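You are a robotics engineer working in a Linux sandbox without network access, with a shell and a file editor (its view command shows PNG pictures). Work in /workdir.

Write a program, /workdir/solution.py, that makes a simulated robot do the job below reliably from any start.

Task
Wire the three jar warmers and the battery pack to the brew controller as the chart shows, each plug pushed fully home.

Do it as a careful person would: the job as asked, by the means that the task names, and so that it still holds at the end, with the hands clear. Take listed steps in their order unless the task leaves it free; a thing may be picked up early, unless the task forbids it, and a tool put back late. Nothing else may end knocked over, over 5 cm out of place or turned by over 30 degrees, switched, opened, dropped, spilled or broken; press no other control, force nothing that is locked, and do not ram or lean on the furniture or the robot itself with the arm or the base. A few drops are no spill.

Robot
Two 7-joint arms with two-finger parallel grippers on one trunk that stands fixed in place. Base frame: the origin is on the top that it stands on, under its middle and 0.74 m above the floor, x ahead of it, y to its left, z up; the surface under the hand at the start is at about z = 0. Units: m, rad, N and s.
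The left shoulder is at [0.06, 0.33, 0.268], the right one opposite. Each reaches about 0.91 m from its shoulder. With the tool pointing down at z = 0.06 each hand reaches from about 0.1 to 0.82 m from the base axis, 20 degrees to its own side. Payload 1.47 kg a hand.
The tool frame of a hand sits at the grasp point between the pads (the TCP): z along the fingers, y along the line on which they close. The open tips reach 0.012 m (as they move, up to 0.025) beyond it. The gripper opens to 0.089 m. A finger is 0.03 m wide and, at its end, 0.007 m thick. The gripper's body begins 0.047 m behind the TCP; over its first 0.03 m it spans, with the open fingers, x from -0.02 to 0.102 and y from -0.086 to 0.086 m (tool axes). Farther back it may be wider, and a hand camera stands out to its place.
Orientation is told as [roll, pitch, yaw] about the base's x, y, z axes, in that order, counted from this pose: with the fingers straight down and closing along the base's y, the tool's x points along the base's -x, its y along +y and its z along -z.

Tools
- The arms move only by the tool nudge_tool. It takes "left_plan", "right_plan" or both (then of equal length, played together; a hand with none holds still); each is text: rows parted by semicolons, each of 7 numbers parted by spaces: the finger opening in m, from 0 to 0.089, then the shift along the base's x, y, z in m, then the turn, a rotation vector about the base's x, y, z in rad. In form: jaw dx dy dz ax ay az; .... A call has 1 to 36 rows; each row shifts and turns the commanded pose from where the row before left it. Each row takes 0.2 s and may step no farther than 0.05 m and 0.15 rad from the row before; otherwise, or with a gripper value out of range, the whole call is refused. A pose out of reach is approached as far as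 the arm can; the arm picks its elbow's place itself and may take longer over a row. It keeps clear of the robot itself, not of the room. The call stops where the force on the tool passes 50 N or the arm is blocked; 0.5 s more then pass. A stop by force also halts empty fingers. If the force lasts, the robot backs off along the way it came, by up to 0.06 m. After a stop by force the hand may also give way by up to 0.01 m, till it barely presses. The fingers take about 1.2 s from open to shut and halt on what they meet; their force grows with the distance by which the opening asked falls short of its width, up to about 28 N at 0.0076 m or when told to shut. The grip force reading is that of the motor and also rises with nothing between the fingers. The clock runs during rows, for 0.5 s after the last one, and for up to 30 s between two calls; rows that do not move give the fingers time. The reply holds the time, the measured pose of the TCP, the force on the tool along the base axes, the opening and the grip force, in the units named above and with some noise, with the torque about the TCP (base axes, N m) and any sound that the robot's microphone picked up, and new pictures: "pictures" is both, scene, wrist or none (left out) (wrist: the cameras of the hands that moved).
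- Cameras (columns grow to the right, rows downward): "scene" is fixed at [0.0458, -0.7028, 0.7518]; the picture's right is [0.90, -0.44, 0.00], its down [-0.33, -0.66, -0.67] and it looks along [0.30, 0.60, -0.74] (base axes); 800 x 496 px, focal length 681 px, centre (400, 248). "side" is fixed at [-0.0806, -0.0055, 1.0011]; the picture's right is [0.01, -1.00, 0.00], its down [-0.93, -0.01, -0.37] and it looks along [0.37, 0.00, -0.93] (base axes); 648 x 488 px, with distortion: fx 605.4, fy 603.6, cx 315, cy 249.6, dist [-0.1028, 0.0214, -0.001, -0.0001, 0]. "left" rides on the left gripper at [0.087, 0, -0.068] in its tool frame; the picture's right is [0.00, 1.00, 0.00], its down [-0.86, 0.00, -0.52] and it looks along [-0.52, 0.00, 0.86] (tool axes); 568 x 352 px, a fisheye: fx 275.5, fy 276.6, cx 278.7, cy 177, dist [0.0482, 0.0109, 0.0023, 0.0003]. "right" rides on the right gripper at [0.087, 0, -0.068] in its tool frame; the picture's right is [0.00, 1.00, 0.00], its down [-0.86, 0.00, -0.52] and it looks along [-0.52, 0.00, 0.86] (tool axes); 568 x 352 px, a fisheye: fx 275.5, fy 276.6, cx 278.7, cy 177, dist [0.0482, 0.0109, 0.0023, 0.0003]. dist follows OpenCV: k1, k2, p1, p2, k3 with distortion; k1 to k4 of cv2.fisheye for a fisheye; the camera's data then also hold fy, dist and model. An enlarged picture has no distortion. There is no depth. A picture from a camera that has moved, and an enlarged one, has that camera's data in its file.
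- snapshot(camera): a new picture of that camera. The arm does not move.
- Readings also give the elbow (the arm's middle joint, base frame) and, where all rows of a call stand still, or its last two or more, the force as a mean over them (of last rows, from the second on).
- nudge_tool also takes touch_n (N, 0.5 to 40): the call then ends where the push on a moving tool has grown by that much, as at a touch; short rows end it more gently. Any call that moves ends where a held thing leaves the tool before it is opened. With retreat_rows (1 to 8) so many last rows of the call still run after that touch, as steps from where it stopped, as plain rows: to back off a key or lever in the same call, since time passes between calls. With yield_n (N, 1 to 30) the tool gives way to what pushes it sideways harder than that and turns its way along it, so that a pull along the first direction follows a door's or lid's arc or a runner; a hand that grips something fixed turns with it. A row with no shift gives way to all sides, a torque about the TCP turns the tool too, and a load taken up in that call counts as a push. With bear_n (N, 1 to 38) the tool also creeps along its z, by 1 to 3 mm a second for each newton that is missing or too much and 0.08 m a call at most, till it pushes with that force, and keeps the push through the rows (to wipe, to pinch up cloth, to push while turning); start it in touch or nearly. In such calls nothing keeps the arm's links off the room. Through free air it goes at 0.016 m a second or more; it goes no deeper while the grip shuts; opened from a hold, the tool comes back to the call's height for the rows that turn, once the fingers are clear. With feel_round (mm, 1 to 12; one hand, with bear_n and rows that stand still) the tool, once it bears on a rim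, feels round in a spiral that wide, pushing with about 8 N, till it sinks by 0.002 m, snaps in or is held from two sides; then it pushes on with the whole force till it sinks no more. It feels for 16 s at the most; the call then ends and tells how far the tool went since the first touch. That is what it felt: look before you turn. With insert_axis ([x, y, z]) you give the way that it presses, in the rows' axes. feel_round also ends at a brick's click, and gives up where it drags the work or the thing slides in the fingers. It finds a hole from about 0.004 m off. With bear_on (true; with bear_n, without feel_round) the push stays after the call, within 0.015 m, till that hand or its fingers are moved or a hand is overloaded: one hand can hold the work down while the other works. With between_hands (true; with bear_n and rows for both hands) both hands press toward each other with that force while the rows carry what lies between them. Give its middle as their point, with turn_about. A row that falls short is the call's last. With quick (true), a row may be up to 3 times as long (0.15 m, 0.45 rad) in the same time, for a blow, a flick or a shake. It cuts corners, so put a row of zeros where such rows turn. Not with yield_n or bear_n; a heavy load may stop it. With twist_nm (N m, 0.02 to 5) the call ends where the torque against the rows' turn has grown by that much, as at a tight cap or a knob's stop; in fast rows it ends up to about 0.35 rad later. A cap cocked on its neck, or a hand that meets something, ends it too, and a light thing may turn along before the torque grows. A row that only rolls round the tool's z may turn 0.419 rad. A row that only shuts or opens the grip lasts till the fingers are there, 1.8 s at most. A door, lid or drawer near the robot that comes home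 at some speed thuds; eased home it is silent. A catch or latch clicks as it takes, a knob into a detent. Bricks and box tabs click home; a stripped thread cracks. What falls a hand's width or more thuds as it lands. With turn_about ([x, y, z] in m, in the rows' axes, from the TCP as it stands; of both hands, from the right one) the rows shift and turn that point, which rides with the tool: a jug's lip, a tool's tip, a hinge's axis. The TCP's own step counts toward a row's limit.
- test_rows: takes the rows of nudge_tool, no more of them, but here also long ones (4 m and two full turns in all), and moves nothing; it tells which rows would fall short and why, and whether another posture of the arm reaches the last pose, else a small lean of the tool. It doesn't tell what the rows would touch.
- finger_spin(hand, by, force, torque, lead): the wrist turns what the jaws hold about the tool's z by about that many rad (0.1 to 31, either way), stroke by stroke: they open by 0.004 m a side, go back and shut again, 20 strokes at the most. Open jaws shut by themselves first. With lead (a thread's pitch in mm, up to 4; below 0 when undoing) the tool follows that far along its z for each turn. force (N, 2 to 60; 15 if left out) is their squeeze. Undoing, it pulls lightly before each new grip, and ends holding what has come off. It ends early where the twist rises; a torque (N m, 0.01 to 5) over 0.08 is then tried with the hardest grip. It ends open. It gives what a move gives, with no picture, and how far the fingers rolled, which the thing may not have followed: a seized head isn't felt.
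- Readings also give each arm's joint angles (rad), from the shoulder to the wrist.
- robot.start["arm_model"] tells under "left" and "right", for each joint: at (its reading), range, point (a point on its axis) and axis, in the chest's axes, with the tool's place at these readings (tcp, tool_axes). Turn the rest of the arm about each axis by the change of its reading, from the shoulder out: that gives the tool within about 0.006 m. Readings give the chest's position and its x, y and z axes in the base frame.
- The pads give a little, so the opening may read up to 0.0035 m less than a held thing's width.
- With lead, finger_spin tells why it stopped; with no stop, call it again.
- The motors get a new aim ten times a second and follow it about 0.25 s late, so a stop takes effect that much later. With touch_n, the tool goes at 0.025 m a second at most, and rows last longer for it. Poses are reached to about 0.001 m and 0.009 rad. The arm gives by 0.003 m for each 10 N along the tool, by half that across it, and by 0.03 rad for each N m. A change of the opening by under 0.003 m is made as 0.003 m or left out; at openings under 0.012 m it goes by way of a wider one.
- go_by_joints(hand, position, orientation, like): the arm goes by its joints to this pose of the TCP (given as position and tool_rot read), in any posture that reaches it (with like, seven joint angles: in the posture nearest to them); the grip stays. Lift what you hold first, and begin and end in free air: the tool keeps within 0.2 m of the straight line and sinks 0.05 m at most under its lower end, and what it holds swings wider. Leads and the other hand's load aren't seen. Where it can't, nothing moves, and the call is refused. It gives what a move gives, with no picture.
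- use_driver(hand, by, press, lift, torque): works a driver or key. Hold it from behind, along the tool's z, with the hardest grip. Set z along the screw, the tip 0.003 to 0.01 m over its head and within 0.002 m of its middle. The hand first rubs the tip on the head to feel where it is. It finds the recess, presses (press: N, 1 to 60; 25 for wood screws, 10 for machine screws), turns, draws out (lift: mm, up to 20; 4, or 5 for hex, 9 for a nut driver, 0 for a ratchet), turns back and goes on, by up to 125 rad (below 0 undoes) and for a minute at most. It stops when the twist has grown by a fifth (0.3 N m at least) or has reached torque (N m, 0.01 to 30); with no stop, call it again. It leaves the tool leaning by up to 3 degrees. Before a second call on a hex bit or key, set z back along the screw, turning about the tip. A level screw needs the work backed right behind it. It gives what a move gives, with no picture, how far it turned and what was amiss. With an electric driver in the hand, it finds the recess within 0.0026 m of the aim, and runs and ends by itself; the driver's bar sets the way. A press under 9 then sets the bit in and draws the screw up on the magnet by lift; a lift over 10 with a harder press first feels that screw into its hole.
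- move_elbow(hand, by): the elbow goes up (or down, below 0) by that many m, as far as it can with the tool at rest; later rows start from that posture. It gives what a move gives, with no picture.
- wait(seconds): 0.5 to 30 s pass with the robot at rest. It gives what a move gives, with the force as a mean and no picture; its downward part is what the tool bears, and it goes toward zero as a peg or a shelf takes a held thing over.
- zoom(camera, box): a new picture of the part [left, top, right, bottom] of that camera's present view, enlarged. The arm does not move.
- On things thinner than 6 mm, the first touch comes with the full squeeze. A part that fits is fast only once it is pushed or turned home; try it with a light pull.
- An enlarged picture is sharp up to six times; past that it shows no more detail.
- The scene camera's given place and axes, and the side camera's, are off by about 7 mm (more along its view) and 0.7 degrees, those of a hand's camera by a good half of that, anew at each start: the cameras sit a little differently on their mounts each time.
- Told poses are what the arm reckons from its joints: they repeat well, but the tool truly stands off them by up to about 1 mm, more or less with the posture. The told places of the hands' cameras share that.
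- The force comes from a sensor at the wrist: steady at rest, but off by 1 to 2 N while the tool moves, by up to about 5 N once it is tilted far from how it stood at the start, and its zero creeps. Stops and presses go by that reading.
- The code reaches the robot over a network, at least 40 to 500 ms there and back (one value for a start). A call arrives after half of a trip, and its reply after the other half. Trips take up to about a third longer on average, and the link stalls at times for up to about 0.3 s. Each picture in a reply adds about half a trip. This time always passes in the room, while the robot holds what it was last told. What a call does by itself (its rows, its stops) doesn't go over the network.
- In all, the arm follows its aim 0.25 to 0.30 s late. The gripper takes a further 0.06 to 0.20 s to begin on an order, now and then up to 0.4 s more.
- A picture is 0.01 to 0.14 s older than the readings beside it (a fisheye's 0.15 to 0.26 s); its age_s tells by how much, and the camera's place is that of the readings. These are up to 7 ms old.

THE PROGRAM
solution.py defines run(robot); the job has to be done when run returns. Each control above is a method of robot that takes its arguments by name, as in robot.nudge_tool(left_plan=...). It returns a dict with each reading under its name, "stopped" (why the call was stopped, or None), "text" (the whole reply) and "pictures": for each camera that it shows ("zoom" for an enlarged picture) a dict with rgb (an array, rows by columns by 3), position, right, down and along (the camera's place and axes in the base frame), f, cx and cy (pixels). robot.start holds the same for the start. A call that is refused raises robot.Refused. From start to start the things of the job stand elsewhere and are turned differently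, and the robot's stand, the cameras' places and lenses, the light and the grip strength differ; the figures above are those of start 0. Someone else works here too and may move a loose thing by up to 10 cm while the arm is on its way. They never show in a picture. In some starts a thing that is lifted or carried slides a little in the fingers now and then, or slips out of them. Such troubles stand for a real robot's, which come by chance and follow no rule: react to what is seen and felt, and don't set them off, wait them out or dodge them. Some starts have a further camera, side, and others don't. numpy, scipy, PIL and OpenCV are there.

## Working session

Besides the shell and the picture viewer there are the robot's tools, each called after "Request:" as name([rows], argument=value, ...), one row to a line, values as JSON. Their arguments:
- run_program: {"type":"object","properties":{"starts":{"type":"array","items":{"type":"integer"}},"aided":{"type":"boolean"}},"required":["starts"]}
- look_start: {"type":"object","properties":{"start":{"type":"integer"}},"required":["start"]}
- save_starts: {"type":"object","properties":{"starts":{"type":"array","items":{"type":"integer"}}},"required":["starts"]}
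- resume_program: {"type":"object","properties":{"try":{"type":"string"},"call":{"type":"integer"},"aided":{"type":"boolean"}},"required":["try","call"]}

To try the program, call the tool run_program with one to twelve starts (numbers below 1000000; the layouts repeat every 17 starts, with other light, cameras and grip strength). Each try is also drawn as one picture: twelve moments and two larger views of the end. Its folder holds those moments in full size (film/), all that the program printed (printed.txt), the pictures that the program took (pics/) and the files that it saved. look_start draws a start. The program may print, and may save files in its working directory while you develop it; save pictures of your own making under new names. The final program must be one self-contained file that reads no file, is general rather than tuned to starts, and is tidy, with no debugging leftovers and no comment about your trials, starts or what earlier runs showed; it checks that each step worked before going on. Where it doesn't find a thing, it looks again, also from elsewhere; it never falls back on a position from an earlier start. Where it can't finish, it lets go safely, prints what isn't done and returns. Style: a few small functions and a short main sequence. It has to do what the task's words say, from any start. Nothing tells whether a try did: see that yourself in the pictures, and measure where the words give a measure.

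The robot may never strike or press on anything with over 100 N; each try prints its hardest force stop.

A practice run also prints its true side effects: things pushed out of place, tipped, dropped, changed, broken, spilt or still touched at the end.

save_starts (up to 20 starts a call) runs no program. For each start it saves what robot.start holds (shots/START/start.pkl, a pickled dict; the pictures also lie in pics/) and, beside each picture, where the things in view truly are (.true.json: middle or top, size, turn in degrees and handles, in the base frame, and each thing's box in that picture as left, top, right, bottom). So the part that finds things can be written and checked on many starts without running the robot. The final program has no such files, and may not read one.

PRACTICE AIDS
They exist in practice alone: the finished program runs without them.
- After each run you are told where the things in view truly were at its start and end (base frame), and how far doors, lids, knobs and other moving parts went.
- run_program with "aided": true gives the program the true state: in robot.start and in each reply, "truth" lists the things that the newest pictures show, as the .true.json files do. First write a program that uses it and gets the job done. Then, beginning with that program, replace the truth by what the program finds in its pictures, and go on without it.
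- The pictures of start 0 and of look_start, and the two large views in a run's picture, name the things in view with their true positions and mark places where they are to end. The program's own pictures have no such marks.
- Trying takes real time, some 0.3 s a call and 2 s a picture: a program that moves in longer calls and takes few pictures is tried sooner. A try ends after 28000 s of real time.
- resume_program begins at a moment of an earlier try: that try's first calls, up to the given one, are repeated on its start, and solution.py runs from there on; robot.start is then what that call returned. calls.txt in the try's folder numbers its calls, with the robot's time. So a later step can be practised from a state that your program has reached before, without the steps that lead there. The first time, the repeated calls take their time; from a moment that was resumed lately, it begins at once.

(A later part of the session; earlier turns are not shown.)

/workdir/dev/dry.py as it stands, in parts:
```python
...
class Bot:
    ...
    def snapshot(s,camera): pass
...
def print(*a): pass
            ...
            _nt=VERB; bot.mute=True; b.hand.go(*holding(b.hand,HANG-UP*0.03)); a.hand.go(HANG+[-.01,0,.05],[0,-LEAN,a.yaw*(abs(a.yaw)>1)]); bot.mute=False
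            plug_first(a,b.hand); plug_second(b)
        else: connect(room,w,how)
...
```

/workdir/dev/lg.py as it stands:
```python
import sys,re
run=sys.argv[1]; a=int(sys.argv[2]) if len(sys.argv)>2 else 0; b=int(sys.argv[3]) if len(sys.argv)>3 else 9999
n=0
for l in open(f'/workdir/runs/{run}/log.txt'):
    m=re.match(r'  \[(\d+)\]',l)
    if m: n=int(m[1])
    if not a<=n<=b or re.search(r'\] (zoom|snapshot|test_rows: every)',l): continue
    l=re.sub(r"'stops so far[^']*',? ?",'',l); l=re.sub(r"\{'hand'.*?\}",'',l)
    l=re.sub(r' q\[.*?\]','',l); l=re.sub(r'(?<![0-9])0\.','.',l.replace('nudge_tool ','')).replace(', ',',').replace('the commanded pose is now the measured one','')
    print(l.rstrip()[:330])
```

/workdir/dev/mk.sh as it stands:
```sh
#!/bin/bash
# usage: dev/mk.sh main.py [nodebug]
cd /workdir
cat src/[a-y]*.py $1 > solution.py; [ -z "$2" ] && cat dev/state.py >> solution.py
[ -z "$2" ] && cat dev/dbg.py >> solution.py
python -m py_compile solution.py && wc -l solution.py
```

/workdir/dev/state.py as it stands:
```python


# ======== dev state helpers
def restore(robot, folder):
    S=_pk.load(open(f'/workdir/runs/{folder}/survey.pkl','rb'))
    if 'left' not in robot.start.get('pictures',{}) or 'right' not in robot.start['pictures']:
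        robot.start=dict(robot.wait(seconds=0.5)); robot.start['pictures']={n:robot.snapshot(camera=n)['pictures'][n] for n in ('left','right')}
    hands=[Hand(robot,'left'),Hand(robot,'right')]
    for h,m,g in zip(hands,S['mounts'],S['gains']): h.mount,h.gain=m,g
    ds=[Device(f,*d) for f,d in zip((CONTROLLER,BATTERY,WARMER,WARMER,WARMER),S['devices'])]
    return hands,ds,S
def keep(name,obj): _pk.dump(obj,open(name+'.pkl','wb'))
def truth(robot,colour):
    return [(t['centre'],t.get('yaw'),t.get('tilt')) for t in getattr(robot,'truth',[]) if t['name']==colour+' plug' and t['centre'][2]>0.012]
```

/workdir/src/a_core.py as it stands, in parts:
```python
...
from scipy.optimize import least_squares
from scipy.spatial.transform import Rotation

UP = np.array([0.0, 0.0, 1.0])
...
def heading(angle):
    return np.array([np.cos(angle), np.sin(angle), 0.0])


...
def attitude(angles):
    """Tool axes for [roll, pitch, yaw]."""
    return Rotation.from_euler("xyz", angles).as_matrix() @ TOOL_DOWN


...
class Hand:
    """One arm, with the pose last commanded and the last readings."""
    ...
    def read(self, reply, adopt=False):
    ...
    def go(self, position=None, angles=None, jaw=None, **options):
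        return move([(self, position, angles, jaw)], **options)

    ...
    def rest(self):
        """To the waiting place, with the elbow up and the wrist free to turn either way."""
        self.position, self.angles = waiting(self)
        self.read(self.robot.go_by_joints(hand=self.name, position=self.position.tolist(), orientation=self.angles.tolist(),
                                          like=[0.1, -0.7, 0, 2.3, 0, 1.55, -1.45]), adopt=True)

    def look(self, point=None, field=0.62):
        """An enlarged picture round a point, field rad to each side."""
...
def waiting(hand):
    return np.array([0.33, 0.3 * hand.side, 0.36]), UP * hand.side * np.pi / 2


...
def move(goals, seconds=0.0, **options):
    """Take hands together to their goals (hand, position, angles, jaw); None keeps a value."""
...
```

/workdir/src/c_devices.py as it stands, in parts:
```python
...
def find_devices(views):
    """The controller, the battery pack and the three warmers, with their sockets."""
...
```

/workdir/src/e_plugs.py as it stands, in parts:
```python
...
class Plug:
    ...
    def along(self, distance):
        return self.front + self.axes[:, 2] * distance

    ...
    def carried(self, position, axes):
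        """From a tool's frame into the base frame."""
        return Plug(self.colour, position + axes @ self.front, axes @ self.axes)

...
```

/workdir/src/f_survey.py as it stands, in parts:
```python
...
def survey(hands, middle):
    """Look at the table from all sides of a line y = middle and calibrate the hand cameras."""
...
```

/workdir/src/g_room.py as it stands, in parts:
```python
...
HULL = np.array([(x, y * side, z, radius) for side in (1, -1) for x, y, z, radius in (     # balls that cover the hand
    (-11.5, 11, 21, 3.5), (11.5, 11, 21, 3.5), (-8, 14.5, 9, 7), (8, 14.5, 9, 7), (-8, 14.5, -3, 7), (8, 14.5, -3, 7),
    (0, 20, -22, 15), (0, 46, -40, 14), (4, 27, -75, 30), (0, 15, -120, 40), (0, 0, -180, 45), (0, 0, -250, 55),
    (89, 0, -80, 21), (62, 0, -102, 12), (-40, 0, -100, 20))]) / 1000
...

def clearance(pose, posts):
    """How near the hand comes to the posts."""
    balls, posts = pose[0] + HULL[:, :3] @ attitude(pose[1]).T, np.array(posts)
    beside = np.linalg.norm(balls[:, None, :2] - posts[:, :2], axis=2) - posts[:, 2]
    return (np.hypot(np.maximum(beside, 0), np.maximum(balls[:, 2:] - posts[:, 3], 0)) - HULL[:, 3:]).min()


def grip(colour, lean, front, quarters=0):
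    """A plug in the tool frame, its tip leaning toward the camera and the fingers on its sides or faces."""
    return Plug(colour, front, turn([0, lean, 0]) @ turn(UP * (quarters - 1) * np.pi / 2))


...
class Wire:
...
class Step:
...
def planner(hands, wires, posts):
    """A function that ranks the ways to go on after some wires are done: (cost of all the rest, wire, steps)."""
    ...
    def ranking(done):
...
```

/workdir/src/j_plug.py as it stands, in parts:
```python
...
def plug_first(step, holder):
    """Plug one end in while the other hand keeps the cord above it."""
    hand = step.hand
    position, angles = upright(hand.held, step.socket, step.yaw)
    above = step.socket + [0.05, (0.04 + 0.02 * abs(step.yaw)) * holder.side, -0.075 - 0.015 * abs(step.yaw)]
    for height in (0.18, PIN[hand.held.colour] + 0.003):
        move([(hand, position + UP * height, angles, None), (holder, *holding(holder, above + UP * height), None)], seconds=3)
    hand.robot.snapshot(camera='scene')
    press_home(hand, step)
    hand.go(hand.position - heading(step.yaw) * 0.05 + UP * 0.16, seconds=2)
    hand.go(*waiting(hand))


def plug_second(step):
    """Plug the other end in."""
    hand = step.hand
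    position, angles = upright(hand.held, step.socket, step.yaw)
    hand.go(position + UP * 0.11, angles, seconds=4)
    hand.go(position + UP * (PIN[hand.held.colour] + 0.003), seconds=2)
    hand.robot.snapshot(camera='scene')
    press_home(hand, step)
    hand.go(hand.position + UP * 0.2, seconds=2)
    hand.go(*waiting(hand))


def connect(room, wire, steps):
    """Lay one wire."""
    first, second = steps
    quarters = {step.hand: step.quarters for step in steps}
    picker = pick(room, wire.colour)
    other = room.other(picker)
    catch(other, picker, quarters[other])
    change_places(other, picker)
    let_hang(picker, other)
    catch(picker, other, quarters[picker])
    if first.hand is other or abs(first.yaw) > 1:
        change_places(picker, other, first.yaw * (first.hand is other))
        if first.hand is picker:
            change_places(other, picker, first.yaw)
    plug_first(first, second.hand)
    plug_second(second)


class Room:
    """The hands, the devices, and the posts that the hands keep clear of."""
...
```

View /workdir/start0/pics/000_scene.png

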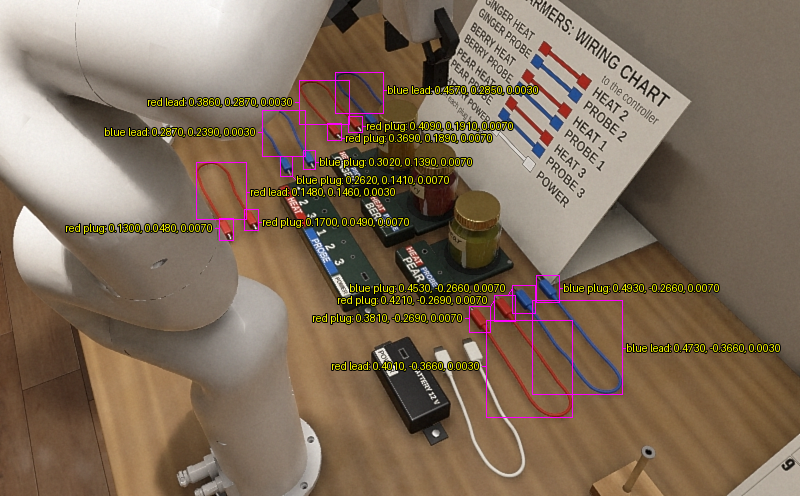

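```bash
cd /workdir && python - <<'E'
import re
p='src/g_room.py'; s=open(p).read()
old=s[s.index('def clearance(pose, posts):'):s.index('def grip(colour, lean')]
new='''def hull(pose):
    return pose[0] + HULL[:, :3] @ attitude(pose[1]).T


def clearance(pose, posts):
    """How near the hand comes to the posts."""
    balls, posts = hull(pose), np.array(posts)
    beside = np.linalg.norm(balls[:, None, :2] - posts[:, :2], axis=2) - posts[:, 2]
    return (np.hypot(np.maximum(beside, 0), np.maximum(balls[:, 2:] - posts[:, 3], 0)) - HULL[:, 3:]).min()


def withdraw(room, hand):
    """Go to the waiting place by way of the point that leaves most room to the posts and the other hand."""
    other = room.other(hand)
    others, start, end = hull((other.position, other.angles)), (hand.position, hand.angles), waiting(hand)

    def room_on_way(via):
        poses = [[a + (b - a) * share for a, b in zip(*leg)] for leg in ((start, via), (via, end))
                 for share in np.linspace(0.2, 1, 7)]
        return min(min(clearance(pose, room.posts) * 2, (cdist(hull(pose), others) - HULL[:, 3] - HULL[:, 3:]).min())
                   for pose in poses)

    shifts = [np.array([x, y * hand.side, 0.14]) for x in (-0.06, -0.03, 0, 0.03) for y in (-0.04, 0, 0.04, 0.08, 0.12)]
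    shift = max(shifts, key=lambda s: min(room_on_way((hand.position + s, hand.angles)), 0.05) - 0.02 * np.linalg.norm(s))
    hand.go(hand.position + shift, seconds=2)
    hand.go(*end)


'''
s=s.replace(old,new); open(p,'w').write(s)
p='src/a_core.py'; s=open(p).read()
s=s.replace("from scipy.spatial.transform","from scipy.spatial.distance import cdist\nfrom scipy.spatial.transform"); open(p,'w').write(s)
p='src/j_plug.py'; s=open(p).read()
s=s.replace('''    hand.go(hand.position - heading(step.yaw) * 0.05 + UP * 0.16, seconds=2)
    hand.go(*waiting(hand))
''','').replace('''    hand.go(hand.position + UP * 0.2, seconds=2)
    hand.go(*waiting(hand))
''','').replace('''    plug_first(first, second.hand)
    plug_second(second)
''','''    plug_first(first, second.hand)
    withdraw(room, first.hand)
    plug_second(second)
    withdraw(room, second.hand)
''')
open(p,'w').write(s)
p='dev/dry.py'; s=open(p).read()
s=s.replace("plug_first(a,b.hand); plug_second(b)","plug_first(a,b.hand); withdraw(room,a.hand); plug_second(b); withdraw(room,b.hand)")
open(p,'w').write(s)
E
cd dev && time python dry.py q012345
```

```text
LAYOUT 0.184 -0.029
   L-red2 [('l', 0, 0), ('r', -20, 1)] pick 0 0
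     plug_first:26 gap (0.06, 'wrist', 'finger') cord 0.228 room 0.012 sv 0.040 
     ph:74 gap (0.055, 'wrist', 'finger') cord 0.240 room 0.013 sv 0.039 
     withdraw:54 gap (0.02, 'finger', 'finger') cord 0.240 room 0.083 sv 0.126 
   R-red3 [('l', 0, 0), ('r', 15, 1)] pick 1 50
     withdraw:54 gap (0.027, 'finger', 'finger') cord 0.240 room 0.090 sv 0.081 
     plug_second:36 gap (0.23, 'upper', 'finger') cord 0.229 room 0.003 sv 0.055 
     ph:72 gap (0.266, 'upper', 'wrist') cord 0.200 room 0.003 sv 0.056 
     ph:74 gap (0.245, 'upper', 'finger') cord 0.000 room -0.000 sv 0.055 
   M-blue1 [('l', 0, 0), ('r', 5, 1)] pick 0 105
     withdraw:54 gap (0.02, 'finger', 'finger') cord 0.244 room 0.060 sv 0.105 
   R-blue3 [('l', 5, 0), ('r', -10, 1)] pick 1 157
     withdraw:54 gap (0.023, 'finger', 'finger') cord 0.243 room 0.064 sv 0.079 
   L-blue2 [('l', 0, 0), ('r', 0, 1)] pick 0 208
     plug_first:26 gap (0.046, 'wrist', 'finger') cord 0.228 room 0.012 sv 0.039 
     ph:72 gap (0.032, 'wrist', 'finger') cord 0.244 room 0.012 sv 0.034 
     ph:74 gap (0.034, 'wrist', 'finger') cord 0.244 room 0.013 sv 0.034 
     withdraw:54 gap (0.009, 'finger', 'finger') cord 0.244 room 0.080 sv 0.132 
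   M-red1 [('l', 0, 0), ('r', 0, 1)] pick 1 260
     withdraw:54 gap (0.016, 'finger', 'finger') cord 0.240 room 0.058 sv 0.119 
     ph:74 gap (0.164, 'upper', 'wrist') cord 0.000 room 0.005 sv 0.064 
   power [('l', 0, 0), ('r', -180, 1)] pick 0 312
     plug_first:26 gap (0.028, 'wrist', 'finger') cord 0.228 room 0.048 sv 0.073 
     ph:72 gap (0.025, 'wrist', 'finger') cord 0.240 room 0.048 sv 0.118 
     ph:74 gap (0.026, 'wrist', 'finger') cord 0.240 room 0.048 sv 0.104 
     withdraw:54 gap (0.017, 'finger', 'finger') cord 0.240 room 0.029 sv 0.067 
LAYOUT 0.234 -0.029
   M-blue1 [('l', 0, 0), ('r', 0, 1)] pick 0 0
     withdraw:54 gap (0.029, 'finger', 'finger') cord 0.244 room 0.110 sv 0.103 
   R-blue3 [('l', 0, 0), ('r', -10, 1)] pick 1 52
   L-blue2 [('r', 0, 0), ('l', 0, 1)] pick 0 103
     withdraw:54 gap (0.026, 'finger', 'finger') cord 0.244 room 0.107 sv 0.110 
   M-red1 [('r', -5, 0), ('l', 0, 1)] pick 1 155
     withdraw:53 gap (0.029, 'finger', 'camera') cord 0.238 room 0.028 sv 0.063 
     withdraw:54 gap (0.017, 'finger', 'finger') cord 0.238 room 0.115 sv 0.126 
   R-red3 [('l', 0, 0), ('r', 0, 1)] pick 0 207
   L-red2 [('r', -5, 0), ('l', 0, 1)] pick 1 259
     withdraw:53 gap (0.029, 'finger', 'camera') cord 0.238 room 0.028 sv 0.088 
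     withdraw:54 gap (0.024, 'finger', 'finger') cord 0.238 room 0.118 sv 0.094 
     ph:72 gap (0.246, 'wrist', 'upper') cord 0.157 room 0.032 sv 0.034 
     ph:74 gap (0.245, 'wrist', 'upper') cord 0.000 room 0.023 sv 0.035 
   power [('l', 0, 0), ('r', -180, 1)] pick 0 311
     ph:72 gap (0.029, 'wrist', 'finger') cord 0.240 room 0.058 sv 0.122 
     withdraw:54 gap (0.023, 'finger', 'finger') cord 0.240 room 0.059 sv 0.075 
LAYOUT 0.284 -0.029
   M-blue1 [('l', 0, 0), ('r', 0, 1)] pick 0 0
   M-red1 [('r', -10, 0), ('l', 0, 1)] pick 1 52
     withdraw:53 gap (0.026, 'finger', 'finger') cord 0.237 room 0.029 sv 0.080 
     withdraw:54 gap (0.017, 'finger', 'finger') cord 0.237 room 0.137 sv 0.118 
   R-red3 [('l', 0, 0), ('r', 0, 1)] pick 0 104
   R-blue3 [('l', 5, 0), ('r', 0, 1)] pick 1 156
     ph:72 gap (0.325, 'camera', 'wrist') cord 0.162 room 0.114 sv 0.039 
     ph:74 gap (0.313, 'camera', 'wrist') cord 0.000 room 0.108 sv 0.039 
   L-blue2 [('l', 10, 0), ('r', 0, 1)] pick 0 207
     withdraw:53 gap (0.029, 'camera', 'finger') cord 0.242 room 0.029 sv 0.074 
     withdraw:54 gap (0.017, 'finger', 'finger') cord 0.242 room 0.137 sv 0.122 
     plug_second:36 gap (0.264, 'camera', 'wrist') cord 0.223 room 0.101 sv 0.038 
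     ph:72 gap (0.299, 'camera', 'wrist') cord 0.193 room 0.101 sv 0.032 
     ph:74 gap (0.286, 'camera', 'wrist') cord 0.000 room 0.090 sv 0.033 
   L-red2 [('r', -5, 0), ('l', 0, 1)] pick 1 259
     withdraw:53 gap (0.029, 'finger', 'camera') cord 0.238 room 0.028 sv 0.094 
     withdraw:54 gap (0.027, 'finger', 'finger') cord 0.238 room 0.137 sv 0.096 
   power [('l', 0, 0), ('r', -180, 1)] pick 0 311
     withdraw:54 gap (0.027, 'finger', 'finger') cord 0.240 room 0.097 sv 0.081 
LAYOUT 0.234 0.021
   M-red1 [('l', 0, 0), ('r', 0, 1)] pick 0 0
     withdraw:54 gap (0.021, 'finger', 'finger') cord 0.240 room 0.116 sv 0.126 
   M-blue1 [('l', 5, 0), ('r', 0, 1)] pick 1 52
     withdraw:54 gap (0.021, 'finger', 'finger') cord 0.243 room 0.108 sv 0.114 
   R-red3 [('l', 0, 0), ('r', 0, 1)] pick 0 104
   R-blue3 [('l', 5, 0), ('r', 0, 1)] pick 1 156
     withdraw:54 gap (0.027, 'finger', 'finger') cord 0.243 room 0.124 sv 0.085 
   L-blue2 [('l', 10, 0), ('r', 0, 1)] pick 0 208
     withdraw:54 gap (0.004, 'finger', 'finger') cord 0.242 room 0.092 sv 0.130 
   L-red2 [('r', -5, 0), ('l', 0, 1)] pick 1 259
     withdraw:53 gap (0.029, 'finger', 'camera') cord 0.238 room 0.028 sv 0.085 
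     withdraw:54 gap (0.025, 'finger', 'finger') cord 0.238 room 0.124 sv 0.085 
   power [('l', 0, 0), ('r', -180, 1)] pick 0 311
     ph:72 gap (0.028, 'wrist', 'finger') cord 0.240 room 0.077 sv 0.115 
     ph:74 gap (0.029, 'wrist', 'finger') cord 0.240 room 0.070 sv 0.093 
     withdraw:54 gap (0.018, 'finger', 'finger') cord 0.240 room 0.028 sv 0.095 
LAYOUT 0.184 -0.129
   R-blue3 [('l', -15, 0), ('r', -50, 1)] pick 0 0
     plug_first:26 gap (0.027, 'wrist', 'upper') cord 0.225 room 0.007 sv 0.093 
     ph:72 gap (0.026, 'wrist', 'upper') cord 0.241 room 0.007 sv 0.109 
     ph:74 gap (0.023, 'wrist', 'upper') cord 0.241 room -0.002 sv 0.109 
     withdraw:53 gap (0.027, 'wrist', 'upper') cord 0.241 room -0.002 sv 0.083 
   power [('r', -180, 1), ('l', 270, 0)] pick 1 49
     plug_first:26 gap (-0.051, 'finger', 'wrist') cord 0.253 room 0.047 sv 0.053 
     plug_first:26 gap (-0.009, 'camera', 'fore') cord 0.198 room 0.067 sv 0.039 
     ph:72 gap (-0.007, 'camera', 'fore') cord 0.208 room 0.063 sv 0.133 
     ph:74 gap (-0.008, 'camera', 'fore') cord 0.208 room 0.063 sv 0.133 
     withdraw:53 gap (-0.006, 'finger', 'hand') cord 0.208 room 0.069 sv 0.143 
     withdraw:54 gap (-0.023, 'camera', 'finger') cord 0.208 room 0.110 sv 0.150 
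     plug_second:35 gap (-0.016, 'camera', 'finger') cord 0.208 room 0.011 sv 0.018 
     plug_second:35 gap (-0.004, 'wrist', 'camera') cord 0.203 room 0.070 sv 0.099 
   M-blue1 [('l', 0, 0), ('r', -25, 1)] pick 0 112
     withdraw:54 gap (0.029, 'finger', 'finger') cord 0.244 room 0.091 sv 0.079 
   L-blue2 [('r', 0, 0), ('l', 0, 1)] pick 1 162
     plug_first:26 gap (0.049, 'finger', 'wrist') cord 0.228 room 0.012 sv 0.038 
     ph:72 gap (0.035, 'finger', 'wrist') cord 0.244 room 0.012 sv 0.031 
     ph:74 gap (0.037, 'finger', 'wrist') cord 0.244 room 0.013 sv 0.032 
     withdraw:54 gap (0.008, 'finger', 'finger') cord 0.244 room 0.084 sv 0.132 
   M-red1 [('l', -5, 0), ('r', 10, 1)] pick 0 214
   R-red3 [('l', -5, 0), ('r', -10, 1)] pick 1 268
     ph:74 gap (0.031, 'wrist', 'upper') cord 0.238 room 0.005 sv 0.111 
     withdraw:53 gap (0.019, 'finger', 'finger') cord 0.238 room 0.006 sv 0.080 
     withdraw:54 gap (0.021, 'finger', 'finger') cord 0.238 room 0.121 sv 0.079 
   L-red2 [('l', -5, 0), ('r', 0, 1)] pick 0 320
     withdraw:54 gap (0.021, 'finger', 'finger') cord 0.238 room 0.064 sv 0.126 
LAYOUT 0.284 -0.079
   R-blue3 [('l', 0, 0), ('r', -20, 1)] pick 0 0
   M-blue1 [('l', 0, 0), ('r', 0, 1)] pick 1 50
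     ph:72 gap (0.313, 'camera', 'wrist') cord 0.141 room 0.107 sv 0.038 
     ph:74 gap (0.301, 'camera', 'wrist') cord 0.000 room 0.101 sv 0.038 
   L-blue2 [('r', -5, 0), ('l', 0, 1)] pick 0 102
     withdraw:54 gap (0.025, 'finger', 'finger') cord 0.243 room 0.137 sv 0.115 
     plug_second:35 gap (0.027, 'wrist', 'camera') cord 0.243 room 0.088 sv 0.114 
   M-red1 [('r', -10, 0), ('l', 0, 1)] pick 1 154
     withdraw:53 gap (0.026, 'finger', 'finger') cord 0.237 room 0.029 sv 0.064 
     withdraw:54 gap (0.013, 'finger', 'finger') cord 0.237 room 0.137 sv 0.127 
   R-red3 [('l', 0, 0), ('r', 0, 1)] pick 0 206
   L-red2 [('r', -5, 0), ('l', 0, 1)] pick 1 258
     withdraw:53 gap (0.029, 'finger', 'camera') cord 0.238 room 0.028 sv 0.090 
     withdraw:54 gap (0.026, 'finger', 'finger') cord 0.238 room 0.137 sv 0.105 
   power [('l', 0, 0), ('r', -180, 1)] pick 0 310
     withdraw:54 gap (0.029, 'finger', 'finger') cord 0.240 room 0.069 sv 0.080 
real	0m38.237s
user	0m37.669s
sys	0m0.222s
```

```bash
cd /workdir && python - <<'E'
p='src/g_room.py'; s=open(p).read()
s=s.replace("for x in (-0.06, -0.03, 0, 0.03) for y in (-0.04, 0, 0.04, 0.08, 0.12)]","for x in (-0.06, -0.02, 0.03) for y in (-0.04, 0, 0.05, 0.1, 0.16)\n              for z in (0.14, 0.22)]").replace("np.array([x, y * hand.side, 0.14])","np.array([x, y * hand.side, z])").replace("0.05) - 0.02 * np.linalg.norm(s))","0.07) - 0.02 * np.linalg.norm(s))")
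open(p,'w').write(s)
E
cd dev && time python dry.py q03 | grep -v "sv 0.03"; cat two.py
```

```text
LAYOUT 0.184 -0.029
   L-red2 [('l', 0, 0), ('r', -20, 1)] pick 0 0
     plug_first:26 gap (0.06, 'wrist', 'finger') cord 0.228 room 0.012 sv 0.040 
   R-red3 [('l', 0, 0), ('r', 15, 1)] pick 1 50
     plug_second:36 gap (0.23, 'upper', 'finger') cord 0.229 room 0.003 sv 0.055 
     ph:72 gap (0.266, 'upper', 'wrist') cord 0.200 room 0.003 sv 0.056 
     ph:74 gap (0.245, 'upper', 'finger') cord 0.000 room -0.000 sv 0.055 
   M-blue1 [('l', 0, 0), ('r', 5, 1)] pick 0 105
   R-blue3 [('l', 5, 0), ('r', -10, 1)] pick 1 158
   L-blue2 [('l', 0, 0), ('r', 0, 1)] pick 0 209
   M-red1 [('l', 0, 0), ('r', 0, 1)] pick 1 261
     ph:74 gap (0.164, 'upper', 'wrist') cord 0.000 room 0.005 sv 0.064 
   power [('l', 0, 0), ('r', -180, 1)] pick 0 313
     plug_first:26 gap (0.028, 'wrist', 'finger') cord 0.228 room 0.048 sv 0.073 
     ph:72 gap (0.025, 'wrist', 'finger') cord 0.240 room 0.048 sv 0.118 
     ph:74 gap (0.026, 'wrist', 'finger') cord 0.240 room 0.048 sv 0.104 
     withdraw:55 gap (0.017, 'finger', 'finger') cord 0.240 room 0.042 sv 0.063 
LAYOUT 0.234 0.021
   M-red1 [('l', 0, 0), ('r', 0, 1)] pick 0 0
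   M-blue1 [('l', 5, 0), ('r', 0, 1)] pick 1 52
   R-red3 [('l', 0, 0), ('r', 0, 1)] pick 0 104
   R-blue3 [('l', 5, 0), ('r', 0, 1)] pick 1 156
   L-blue2 [('l', 10, 0), ('r', 0, 1)] pick 0 208
   L-red2 [('r', -5, 0), ('l', 0, 1)] pick 1 259
   power [('l', 0, 0), ('r', -180, 1)] pick 0 311
     ph:72 gap (0.028, 'wrist', 'finger') cord 0.240 room 0.077 sv 0.115 
     ph:74 gap (0.029, 'wrist', 'finger') cord 0.240 room 0.070 sv 0.093 
from kin import Kin
from off import *
KIN={1:Kin('left'),-1:Kin('right')}
def spheres(side,q,jaw):
    p,R,P,A=KIN[side].fk(q); S=[]
    def seg(a,b,r,n,name):
        for t in np.linspace(0,1,n): S.append((*(a+(b-a)*t),r,name))
    T=lambda *v:p+R@np.array(v)
    for s in(-1,1):
        seg(T(0,s*(jaw/2+0.003),0.014),T(0,s*(jaw/2+0.012),-0.02),0.013,4,0)
        seg(T(0,s*(jaw/2+0.012),-0.02),T(0,s*(0.04+0.38*jaw),-0.043),0.013,3,0)
        seg(T(0.004,s*0.027,-0.07),T(0,s*0.015,-0.14),0.03,4,1)
    seg(T(0,0,-0.11),T(0,0,-0.247),0.04,6,1)
    seg(T(0.089,0,-0.08),T(0.089,0,-0.08),0.02,1,2); seg(T(0.07,0,-0.098),T(0.04,0,-0.12),0.01,3,2); seg(T(-0.04,0,-0.093),T(-0.04,0,-0.106),0.019,2,2)
    seg(T(0,0,-0.247),P[4],0.052,3,3); seg(P[4]-A[5]*0.04,P[4]+A[5]*0.04,0.045,3,3)
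    seg(P[4],P[3],0.05,10,4); seg(P[3],P[0],0.06,8,5)
    return np.array(S)
NM=['finger','hand','camera','wrist','fore','upper']
class Two:
    def __init__(s):
        s.pose={}; s.q={}; s.jaw={1:0.013,-1:0.013}; s.posts=[]
        for d in(1,-1):
            s.pose[d]=(np.array([0.33,0.3*d,0.36]),UP*d*np.pi/2)
            s.q[d],ok=KIN[d].ik(s.pose[d][0],attitude(s.pose[d][1]),np.array([0.1,-0.7,0,2.3,0,1.55,-1.45])); assert ok
    def move(s,name,goals,n=14,quiet=False):
        worst=(9,);fail=[];far=0;sing=9;room=9
        for t in np.linspace(0,1,n+1)[1:]:
            at={d:s.pose[d][0] for d in(1,-1)}
            for d,(p,a) in goals.items():
                pp=s.pose[d][0]+t*(np.array(p)-s.pose[d][0]); aa=s.pose[d][1]+t*(np.array(a)-s.pose[d][1]); at[d]=pp
                s.q[d],ok=KIN[d].ik(pp,attitude(aa),s.q[d]); sing=min(sing,abs(s.q[d][5]))
                if not ok: fail.append((d,round(t,2)))
            a,b=spheres(1,s.q[1],s.jaw[1]),spheres(-1,s.q[-1],s.jaw[-1])
            D=np.linalg.norm(a[:,None,:3]-b[None,:,:3],axis=2)-a[:,None,3]-b[None,:,3]; i,j=np.unravel_index(D.argmin(),D.shape)
            worst=min(worst,(round(D.min(),3),round(t,2),NM[int(a[i,4])],NM[int(b[j,4])])); far=max(far,np.linalg.norm(at[1]-at[-1]))
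            ab=np.vstack([a,b]); room=min(room,(np.hypot(ab[:,0],ab[:,1])-ab[:,3]-0.04).min())
        for d,(p,a) in goals.items(): s.pose[d]=(np.array(p,float),np.array(a,float))
        if not quiet: print(f'{name:12s} gap {float(worst[0]):.3f} at {float(worst[1])} L{worst[2]} R{worst[3]} apart {far:.3f} q6 {sing:.2f} pole {room:.3f}',fail[:3] or '',[s.q[d].round(1).tolist() for d in goals])
        return worst[0],fail,far,sing
real	0m14.735s
user	0m14.528s
sys	0m0.132s
```

```bash
cd /workdir && cat >> dev/state.py <<'E'
_N=[0]
def _near(robot,colour,point):
    T=truth(robot,colour)
    if not T: return None
    c=min(T,key=lambda t:np.linalg.norm(np.array(t[0])-point))
    return np.round((np.array(c[0])-point)*1000,1).tolist(),c[1:]
def note_catch(catcher,colour,backs,views,plug,fit,position,angles):
    _N[0]+=1
    print('CATCH',_N[0],catcher.name,colour,'fit %.2f'%fit,'front',plug.front,'way',plug.axes[:,2],'angles',angles,'truth',_near(catcher.robot,colour,plug.along(-0.014)))
    keep(f'hang_{_N[0]}',dict(colour=colour,calls=catcher.robot.n,side=catcher.side,front=plug.front,axes=plug.axes))
def note_grip(hand,label,socket=None):
    plug=hand.held.carried(hand.measured,hand.axes)
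    hand.look(plug.along(-0.005),0.22)
    print('GRIP',label,hand.name,hand.held.colour,'call',hand.robot.n,'width',hand.width,'truth',_near(hand.robot,plug.colour,plug.along(-0.014)),'' if socket is None else ('front-socket',np.round((plug.front-socket)*1000,1).tolist()))
def dev_wires(ds):
    controller,battery,*warmers=ds
    warmers=sorted(warmers,key=lambda w:-w.origin[1])
    wires=[Wire(f'{"LMR"[k]}-{c}{n}',c,(w.sockets[c,0],controller.sockets[c,n]),controller.facing) for k,(w,n) in enumerate(zip(warmers,(2,1,3))) for c in('red','blue')]
    return wires+[Wire('power','white',(controller.sockets['white',0],battery.sockets['white',0]),controller.facing)]
E
cat > dev/e11.py <<'E'


def run(robot):
    import os
    s=os.path.basename(os.getcwd())
    print(os.getcwd())
    hands=[Hand(robot,'left'),Hand(robot,'right')]
    move([(h,np.append(h.position[:2],0.37),None,None) for h in hands])
    for h in hands[::-1]: h.rest()
    views=survey(hands,-0.07)
    ds=find_devices(views)
    for h in hands: h.rest()
    keep('survey',dict(mounts=[h.mount for h in hands],gains=[h.gain for h in hands],devices=[(d.origin,d.facing,d.sockets) for d in ds]))
    room=Room(hands,ds); ranking=planner(hands,dev_wires(ds),room.posts); done=frozenset()
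    while ranking(done):
        _,wire,steps=ranking(done)[0]
        print('WIRE',wire.name,[(s.hand.name,round(np.degrees(s.yaw)),s.quarters) for s in steps],'call',robot.n)
        try: connect(room,wire,steps)
        except Trouble as t:
            print('TROUBLE',t); robot.snapshot(camera='scene'); return
        robot.snapshot(camera='scene')
        done|={wire}
        for h in hands: h.rest()
E
dev/mk.sh dev/e11.py
```

```text
1085 solution.py
```

Request:
run_program(starts=[0,23], aided=true)

```text
start 0: the program ran to its end; ended at 261 s after 104 calls; force stops 0; side effects: none; picture: runs/017_start0/film.png
truly, at the start (base frame, m): red lead middle [0.148, 0.146, 0.003]; red plug middle [0.13, 0.048, 0.007], turned -178.0 degrees; red plug middle [0.17, 0.049, 0.007], turned -178.0 degrees; red lead middle [0.401, -0.366, 0.003]; red plug middle [0.381, -0.269, 0.007], turned -180.0 degrees; red plug middle [0.421, -0.269, 0.007], turned -180.0 degrees; red lead middle [0.386, 0.287, 0.003]; red plug middle [0.369, 0.189, 0.007], turned -178.0 degrees; red plug middle [0.409, 0.191, 0.007], turned -178.0 degrees; blue lead middle [0.473, -0.366, 0.003]; blue plug middle [0.453, -0.266, 0.007], turned -180.0 degrees; blue plug middle [0.493, -0.266, 0.007], turned -180.0 degrees; blue lead middle [0.287, 0.239, 0.003]; blue plug middle [0.262, 0.141, 0.007], turned 177.0 degrees; blue plug middle [0.302, 0.139, 0.007], turned 177.0 degrees; blue lead middle [0.457, 0.285, 0.003]
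truly, at the end (base frame, m): red lead middle [0.148, 0.146, 0.003]; red plug middle [0.13, 0.048, 0.007], turned -178.0 degrees; red plug middle [0.17, 0.049, 0.007], turned -178.0 degrees; red lead middle [0.401, -0.366, 0.003]; red plug middle [0.381, -0.269, 0.007], turned -180.0 degrees; red plug middle [0.421, -0.269, 0.007], turned -180.0 degrees; red lead middle [0.386, 0.287, 0.003]; red plug middle [0.369, 0.189, 0.007], turned -178.0 degrees; red plug middle [0.409, 0.191, 0.007], turned -178.0 degrees; blue lead middle [0.473, -0.366, 0.003]; blue plug middle [0.453, -0.266, 0.007], turned -180.0 degrees; blue plug middle [0.493, -0.266, 0.007], turned -180.0 degrees; blue lead middle [0.351, -0.039, 0.115]; blue plug middle [0.269, -0.048, 0.044], turned 0.0 degrees; blue plug middle [0.365, -0.072, 0.04], turned 91.0 degrees; blue lead middle [0.457, 0.285, 0.003]

start 23: the program ran to its end; ended at 633 s after 252 calls; force stops 0; side effects: none; picture: runs/017_start23/film.png
truly, at the start (base frame, m): red lead middle [0.201, 0.271, 0.003]; red plug middle [0.177, 0.174, 0.007], turned 178.0 degrees; red plug middle [0.217, 0.173, 0.007], turned 178.0 degrees; red lead middle [0.4, -0.316, 0.003]; red plug middle [0.381, -0.219, 0.007], turned -180.0 degrees; red plug middle [0.421, -0.219, 0.007], turned 180.0 degrees; red lead middle [0.389, 0.316, 0.003]; red plug middle [0.368, 0.219, 0.007], turned -180.0 degrees; red plug middle [0.408, 0.219, 0.007], turned 180.0 degrees; blue lead middle [0.479, -0.344, 0.003]; blue plug middle [0.478, -0.242, 0.007], turned 169.0 degrees; blue plug middle [0.518, -0.249, 0.007], turned 169.0 degrees; blue lead middle [0.291, 0.343, 0.003]; blue plug middle [0.281, 0.242, 0.007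], turned -175.0 degrees; blue plug middle [0.321, 0.246, 0.007], turned -175.0 degrees; blue lead middle [0.459, 0.316, 0.003]
truly, at the end (base frame, m): red lead middle [0.201, 0.271, 0.003]; red plug middle [0.177, 0.174, 0.007], turned 178.0 degrees; red plug middle [0.217, 0.173, 0.007], turned 178.0 degrees; red lead middle [0.298, 0.103, 0.051]; red plug middle [0.269, 0.104, 0.046], turned 180.0 degrees; red plug middle [0.427, 0.059, 0.011], turned -28.0 degrees; red lead middle [0.344, 0.001, 0.103]; red plug middle [0.365, -0.096, 0.042], turned 91.0 degrees; red plug middle [0.269, 0.039, 0.047], turned 4.0 degrees; blue lead middle [0.479, -0.344, 0.003]; blue plug middle [0.478, -0.242, 0.007], turned 169.0 degrees; blue plug middle [0.518, -0.249, 0.007], turned 169.0 degrees; blue lead middle [0.351, 0.024, 0.104]; blue plug middle [0.269, 0.002, 0.048], turned -3.0 degrees; blue plug middle [0.365, -0.022, 0.04], turned 97.0 degrees; blue lead middle [0.459, 0.316, 0.003]
```

```bash
cd /workdir && grep -v "^  \[" runs/017_start0/log.txt | cut -c1-260; echo; grep -v "^  \[" runs/017_start23/log.txt | cut -c1-260; python dev/lg.py 017_start0 66 110
```

```text
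/workdir/runs/017_start0
WIRE M-blue1 [('left', 0, 0), ('right', 0, 0)] call 23
CATCH 1 right blue fit 1.00 front [0.3214 0.001  0.2348] way [-0.0059 -0.0454 -0.999 ] angles [-0.0516 -0.5654  0.2082] truth ([1.5, -0.7, -1.8], (10.0, 3))
GRIP caught right blue call 50 width 0.0131 truth ([1.2, -0.2, -1.2], (11.0, 3)) 
CATCH 2 left blue fit 0.96 front [0.3653 0.0069 0.2427] way [ 0.372  -0.1695 -0.9126] angles [-0.3769 -0.9005  0.4252] truth ([1.9, 0.7, -3.5], (95.0, 24))
GRIP caught left blue call 71 width 0.0131 truth ([3.3, -0.1, -2.8], (96.0, 24)) 
GRIP hover left blue call 75 width 0.0131 truth ([1.7, 0.3, -3.1], (90.0, 0)) ('front-socket', [-0.8, 0.2, 17.6])
pressed 20 [-0.0024  0.0007  0.0001]
GRIP pressed left blue call 77 width 0.0129 truth ([2.5, 0.3, -3.1], (91.0, 1)) ('front-socket', [-1.2, 1.2, 0.6])
GRIP hover right blue call 85 width 0.0131 truth ([0.9, -0.5, -1.0], (0.0, 1)) ('front-socket', [-0.8, -0.8, 16.5])
pressed 20 [-0.0015  0.0012 -0.002 ]
GRIP pressed right blue call 87 width 0.0131 truth ([1.1, -0.3, -0.9], (0.0, 0)) ('front-socket', [-0.5, 1.2, -1.6])
WIRE R-blue3 [('left', 0, 0), ('right', -10, 0)] call 94
TROUBLE no blue lead was found within reach

/workdir/runs/017_start23
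WIRE M-red1 [('left', 0, 0), ('right', 0, 0)] call 23
CATCH 1 left red fit 1.00 front [ 0.3379 -0.0027  0.2307] way [ 0.0977  0.0237 -0.9949] angles [ 0.0262 -0.6785  0.0185] truth ([1.4, 1.0, -0.6], (10.0, 4))
GRIP caught left red call 50 width 0.0133 truth ([0.4, -0.2, 0.2], (1.0, 3)) 
CATCH 2 right red fit 1.00 front [ 0.3675 -0.0286  0.2563] way [ 0.4244 -0.0956 -0.9004] angles [-0.4443 -0.8932  0.7515] truth ([-1.5, -0.7, -0.9], (-147.0, 24))
GRIP caught right red call 71 width 0.0133 truth ([-0.0, -0.3, -1.0], (-152.0, 24)) 
GRIP hover left red call 78 width 0.0133 truth ([1.2, 0.1, 0.0], (0.0, 3)) ('front-socket', [2.6, -0.9, 13.8])
pressed 20 [ 0.0018 -0.0001  0.0254]
pressed 36 [ 0.0028 -0.0021  0.0246]
GRIP pressed left red call 81 width 0.0129 truth ([1.0, 0.5, 0.3], (-1.0, 4)) ('front-socket', [2.7, -2.3, 24.6])
GRIP hover right red call 89 width 0.0133 truth ([-0.7, -0.5, -1.0], (180.0, 3)) ('front-socket', [-0.6, 0.1, 11.8])
pressed 20 [0.     0.0009 0.0007]
GRIP pressed right red call 91 width 0.0129 truth ([-0.3, -0.2, -0.1], (180.0, 0)) ('front-socket', [0.5, 0.7, 0.9])
WIRE M-blue1 [('left', 5, 0), ('right', 0, 0)] call 98
CATCH 3 right blue fit 1.00 front [0.3236 0.0006 0.2335] way [-0.024  -0.0584 -0.998 ] angles [-0.0622 -0.545   0.2149] truth ([-1.0, -0.5, -2.5], (10.0, 4))
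GRIP caught right blue call 125 width 0.0133 truth ([-1.2, -0.4, -2.5], (10.0, 4)) 
CATCH 4 left blue fit 1.00 front [0.3646 0.0074 0.2447] way [ 0.3809 -0.1934 -0.9042] angles [-0.4063 -0.9102  0.4151] truth ([1.7, 0.9, -2.3], (96.0, 24))
GRIP caught left blue call 146 width 0.0129 truth ([2.3, -0.2, -2.4], (95.0, 24)) 
GRIP hover left blue call 150 width 0.0129 truth ([0.9, -0.3, -3.9], (95.0, 1)) ('front-socket', [-0.4, 0.3, 17.7])
pressed 20 [-0.0018 -0.0008  0.0006]
GRIP pressed left blue call 152 width 0.0129 truth ([1.0, 0.5, -3.0], (95.0, 1)) ('front-socket', [-1.2, -0.2, 0.8])
GRIP hover right blue call 160 width 0.0133 truth ([-1.1, -0.1, -2.9], (0.0, 1)) ('front-socket', [0.6, 1.0, 17.2])
pressed 20 [0.0004 0.0012 0.0042]
pressed 36 [0.0012 0.0017 0.0041]
GRIP pressed right blue call 163 width 0.0129 truth ([-1.7, -0.3, -1.9], (-3.0, 0)) ('front-socket', [1.3, 1.1, 4.2])
WIRE R-red3 [('left', 0, 0), ('right', 0, 0)] call 170
CATCH 5 right red fit 1.00 front [0.34   0.0017 0.2296] way [ 0.0714 -0.0367 -0.9968] angles [-0.0412 -0.653  -0.032 ] truth ([-1.0, -0.2, -0.6], (-11.0, 3))
GRIP caught right red call 197 width 0.0133 truth ([1.0, 0.3, 0.6], (-3.0, 2)) 
CATCH 6 left red fit 1.00 front [0.3656 0.027  0.2569] way [ 0.4468  0.1019 -0.8888] angles [-0.5343 -0.8385  1.4174] truth ([1.6, 1.4, -0.4], (144.0, 26))
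GRIP caught left red call 218 width 0.0133 truth ([0.8, 0.7, -0.7], (148.0, 27)) 
GRIP hover left red call 222 width 0.0133 truth ([1.4, 0.3, -1.2], (91.0, 0)) ('front-socket', [-1.2, 0.7, 12.9])
pressed 20 [-0.0023  0.      0.0005]
GRIP pressed left red call 224 width 0.0133 truth ([1.3, -0.0, -0.9], (91.0, 0)) ('front-socket', [-2.0, 0.0, 0.6])
GRIP hover right red call 232 width 0.0133 truth ([0.7, 0.5, 1.0], (0.0, 2)) ('front-socket', [0.0, 0.3, 13.5])
pressed 20 [-0.0007  0.0013  0.0038]
pressed 36 [-0.0013 -0.0037 -0.0006]
GRIP pressed right red call 235 width 0.0133 truth ([0.8, -0.7, 0.6], (4.0, 5)) ('front-socket', [-0.7, 1.0, -0.1])
WIRE R-blue3 [('left', 5, 0), ('right', 0, 0)] call 242
TROUBLE no blue lead was found within reach
  [66] t=172.6 L p[.2688,.0413,.3425] r[.01,-.421,-.609] f[.3,-.6,-.1] w.0888/.1
CATCH 2 left blue fit .96 front [.3653 .0069 .2427] way [ .372  -.1695 -.9126] angles [-.3769 -.9005  .4252] truth ([1.9,.7,-3.5],(95.0,24))
  [68] t=178.9 L p[.3053,-.0061,.2694] r[-.375,-.903,.424] f[.0,-.6,-.2] w.0449/.0
  [69] t=181.1 L p[.3414,.0102,.2695] r[-.374,-.901,.424] f[.1,-.6,.2] w.0449/.0
  [70] t=183.1 L p[.3413,.0102,.2695] r[-.376,-.901,.424] f[.0,-.7,.2] w.0131/28.1
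GRIP caught left blue call 71 width .0131 truth ([3.3,-.1,-2.8],(96.0,24))
  [72] t=188.0 L p[.3519,-.0732,.2418] r[.011,-.585,-.002] f[.3,-.3,.2] w.0131/27.8 R p[.4139,-.0711,.4654] r[-.002,1.049,-1.567] f[-1.6,.3,-2.1] w.0129/28.3
  [73] t=191.9 L p[.3521,-.0735,.0792] r[.01,-.582,-.002] f[-.1,-.4,.3] w.0131/28.2 R p[.4138,-.0708,.3022] r[-.004,1.049,-1.569] f[-1.5,.1,-2.0] w.0129/28.4
GRIP hover left blue call 75 width .0131 truth ([1.7,.3,-3.1],(90.0,0)) ('front-socket',[-.8,.2,17.6])
  [76] t=197.2 L p[.3506,-.0727,.0618] r[.012,-.616,.009] f[.1,-.2,1.0] w.0129/27.7 {'bear_n': 20,'feel_round': 4,'insert_axis': [0,0,-1]} ['the left tool went since the first touch: [-.0011,.0008,-.0131]','heard: snap','stopped in row 5 (left hand): it sank and bears again,or is held from two sides; ']
pressed 20 [-.0024  .0007  .0001]
GRIP pressed left blue call 77 width .0129 truth ([2.5,.3,-3.1],(91.0,1)) ('front-socket',[-1.2,1.2,.6])
  [78] t=199.2 L p[.3506,-.0728,.0618] r[.014,-.616,.009] f[-.1,-.5,.2] w.0179/.1
  [79] t=201.3 L p[.3356,-.0728,.1116] r[.014,-.616,.009] f[-.1,-.8,.0] w.0179/.1
  [80] t=204.6 L p[.276,-.0227,.2516] r[.014,-.616,.009] f[.3,-.4,.2] w.0179/.1
  [81] t=210.8 L p[.3297,.2999,.3599] r[.0,-.003,1.566] f[-.1,-.5,.1] w.0179/.1
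  [82] t=218.8 R p[.2568,-.0495,.175] r[-.008,-.576,.0] f[.9,1.5,.0] w.0131/28.0
  [83] t=221.7 R p[.2569,-.0494,.0822] r[-.007,-.58,.003] f[1.1,1.6,.0] w.0131/28.9
GRIP hover right blue call 85 width .0131 truth ([.9,-.5,-1.0],(.0,1)) ('front-socket',[-.8,-.8,16.5])
  [86] t=227.9 R p[.2562,-.0476,.0637] r[.0,-.609,-.005] f[1.3,2.1,1.4] w.0131/27.6 {'bear_n': 20,'feel_round': 4,'insert_axis': [0,0,-1]} ['the right tool went since the first touch: [-.0011,.0,-.0061]','heard: snap','stopped in row 5 (right hand): it sank and bears again,or is held from two sides; ']
pressed 20 [-.0015  .0012 -.002 ]
GRIP pressed right blue call 87 width .0131 truth ([1.1,-.3,-.9],(.0,0)) ('front-socket',[-.5,1.2,-1.6])
  [88] t=230.2 R p[.2562,-.0476,.0636] r[.0,-.609,-.005] f[1.1,1.8,.3] w.0179/.0
  [89] t=232.4 R p[.2413,-.0474,.1136] r[.0,-.609,-.005] f[1.1,1.7,.0] w.0179/.0
  [90] t=235.5 R p[.2715,-.0477,.2535] r[.0,-.609,-.005] f[.9,1.9,-.1] w.0179/.0
  [91] t=241.7 R p[.3301,-.2994,.36] r[.002,-.005,-1.567] f[-.5,-.1,.2] w.0179/.1
  [93] t=243.6 go_by_joints L p[.3298,.2999,.3598] r[.0,-.003,1.566] f[.0,-.4,.3] w.0179/.0
  [94] t=244.8 go_by_joints R p[.3301,-.2994,.36] r[.002,-.003,-1.567] f[-.7,.0,.2] w.0179/.0
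WIRE R-blue3 [('left',0,0),('right',-10,0)] call 94
  [95] t=247.6 L p[.31,.2693,.3471] r[.003,.545,1.573] f[.2,-.2,.0] w.0888/.1 R p[.3099,-.3699,.3466] r[-.009,.547,-1.578] f[-.8,.1,-.8] w.0888/.0
  [98] t=252.0 L p[.1999,.1895,.2967] r[.003,.548,1.578] f[.0,-.2,-.2] w.0888/.1 R p[.1997,-.2895,.2968] r[-.007,.544,-1.578] f[-.9,.1,-.9] w.0888/.0
  [101] t=257.6 L p[.4504,.2891,.2972] r[.005,.55,1.578] f[-.4,-.1,.0] w.0888/.1 R p[.4503,-.39,.2969] r[-.007,.544,-1.576] f[-1.0,.3,-1.0] w.0888/.0
TROUBLE no blue lead was found within reach
```

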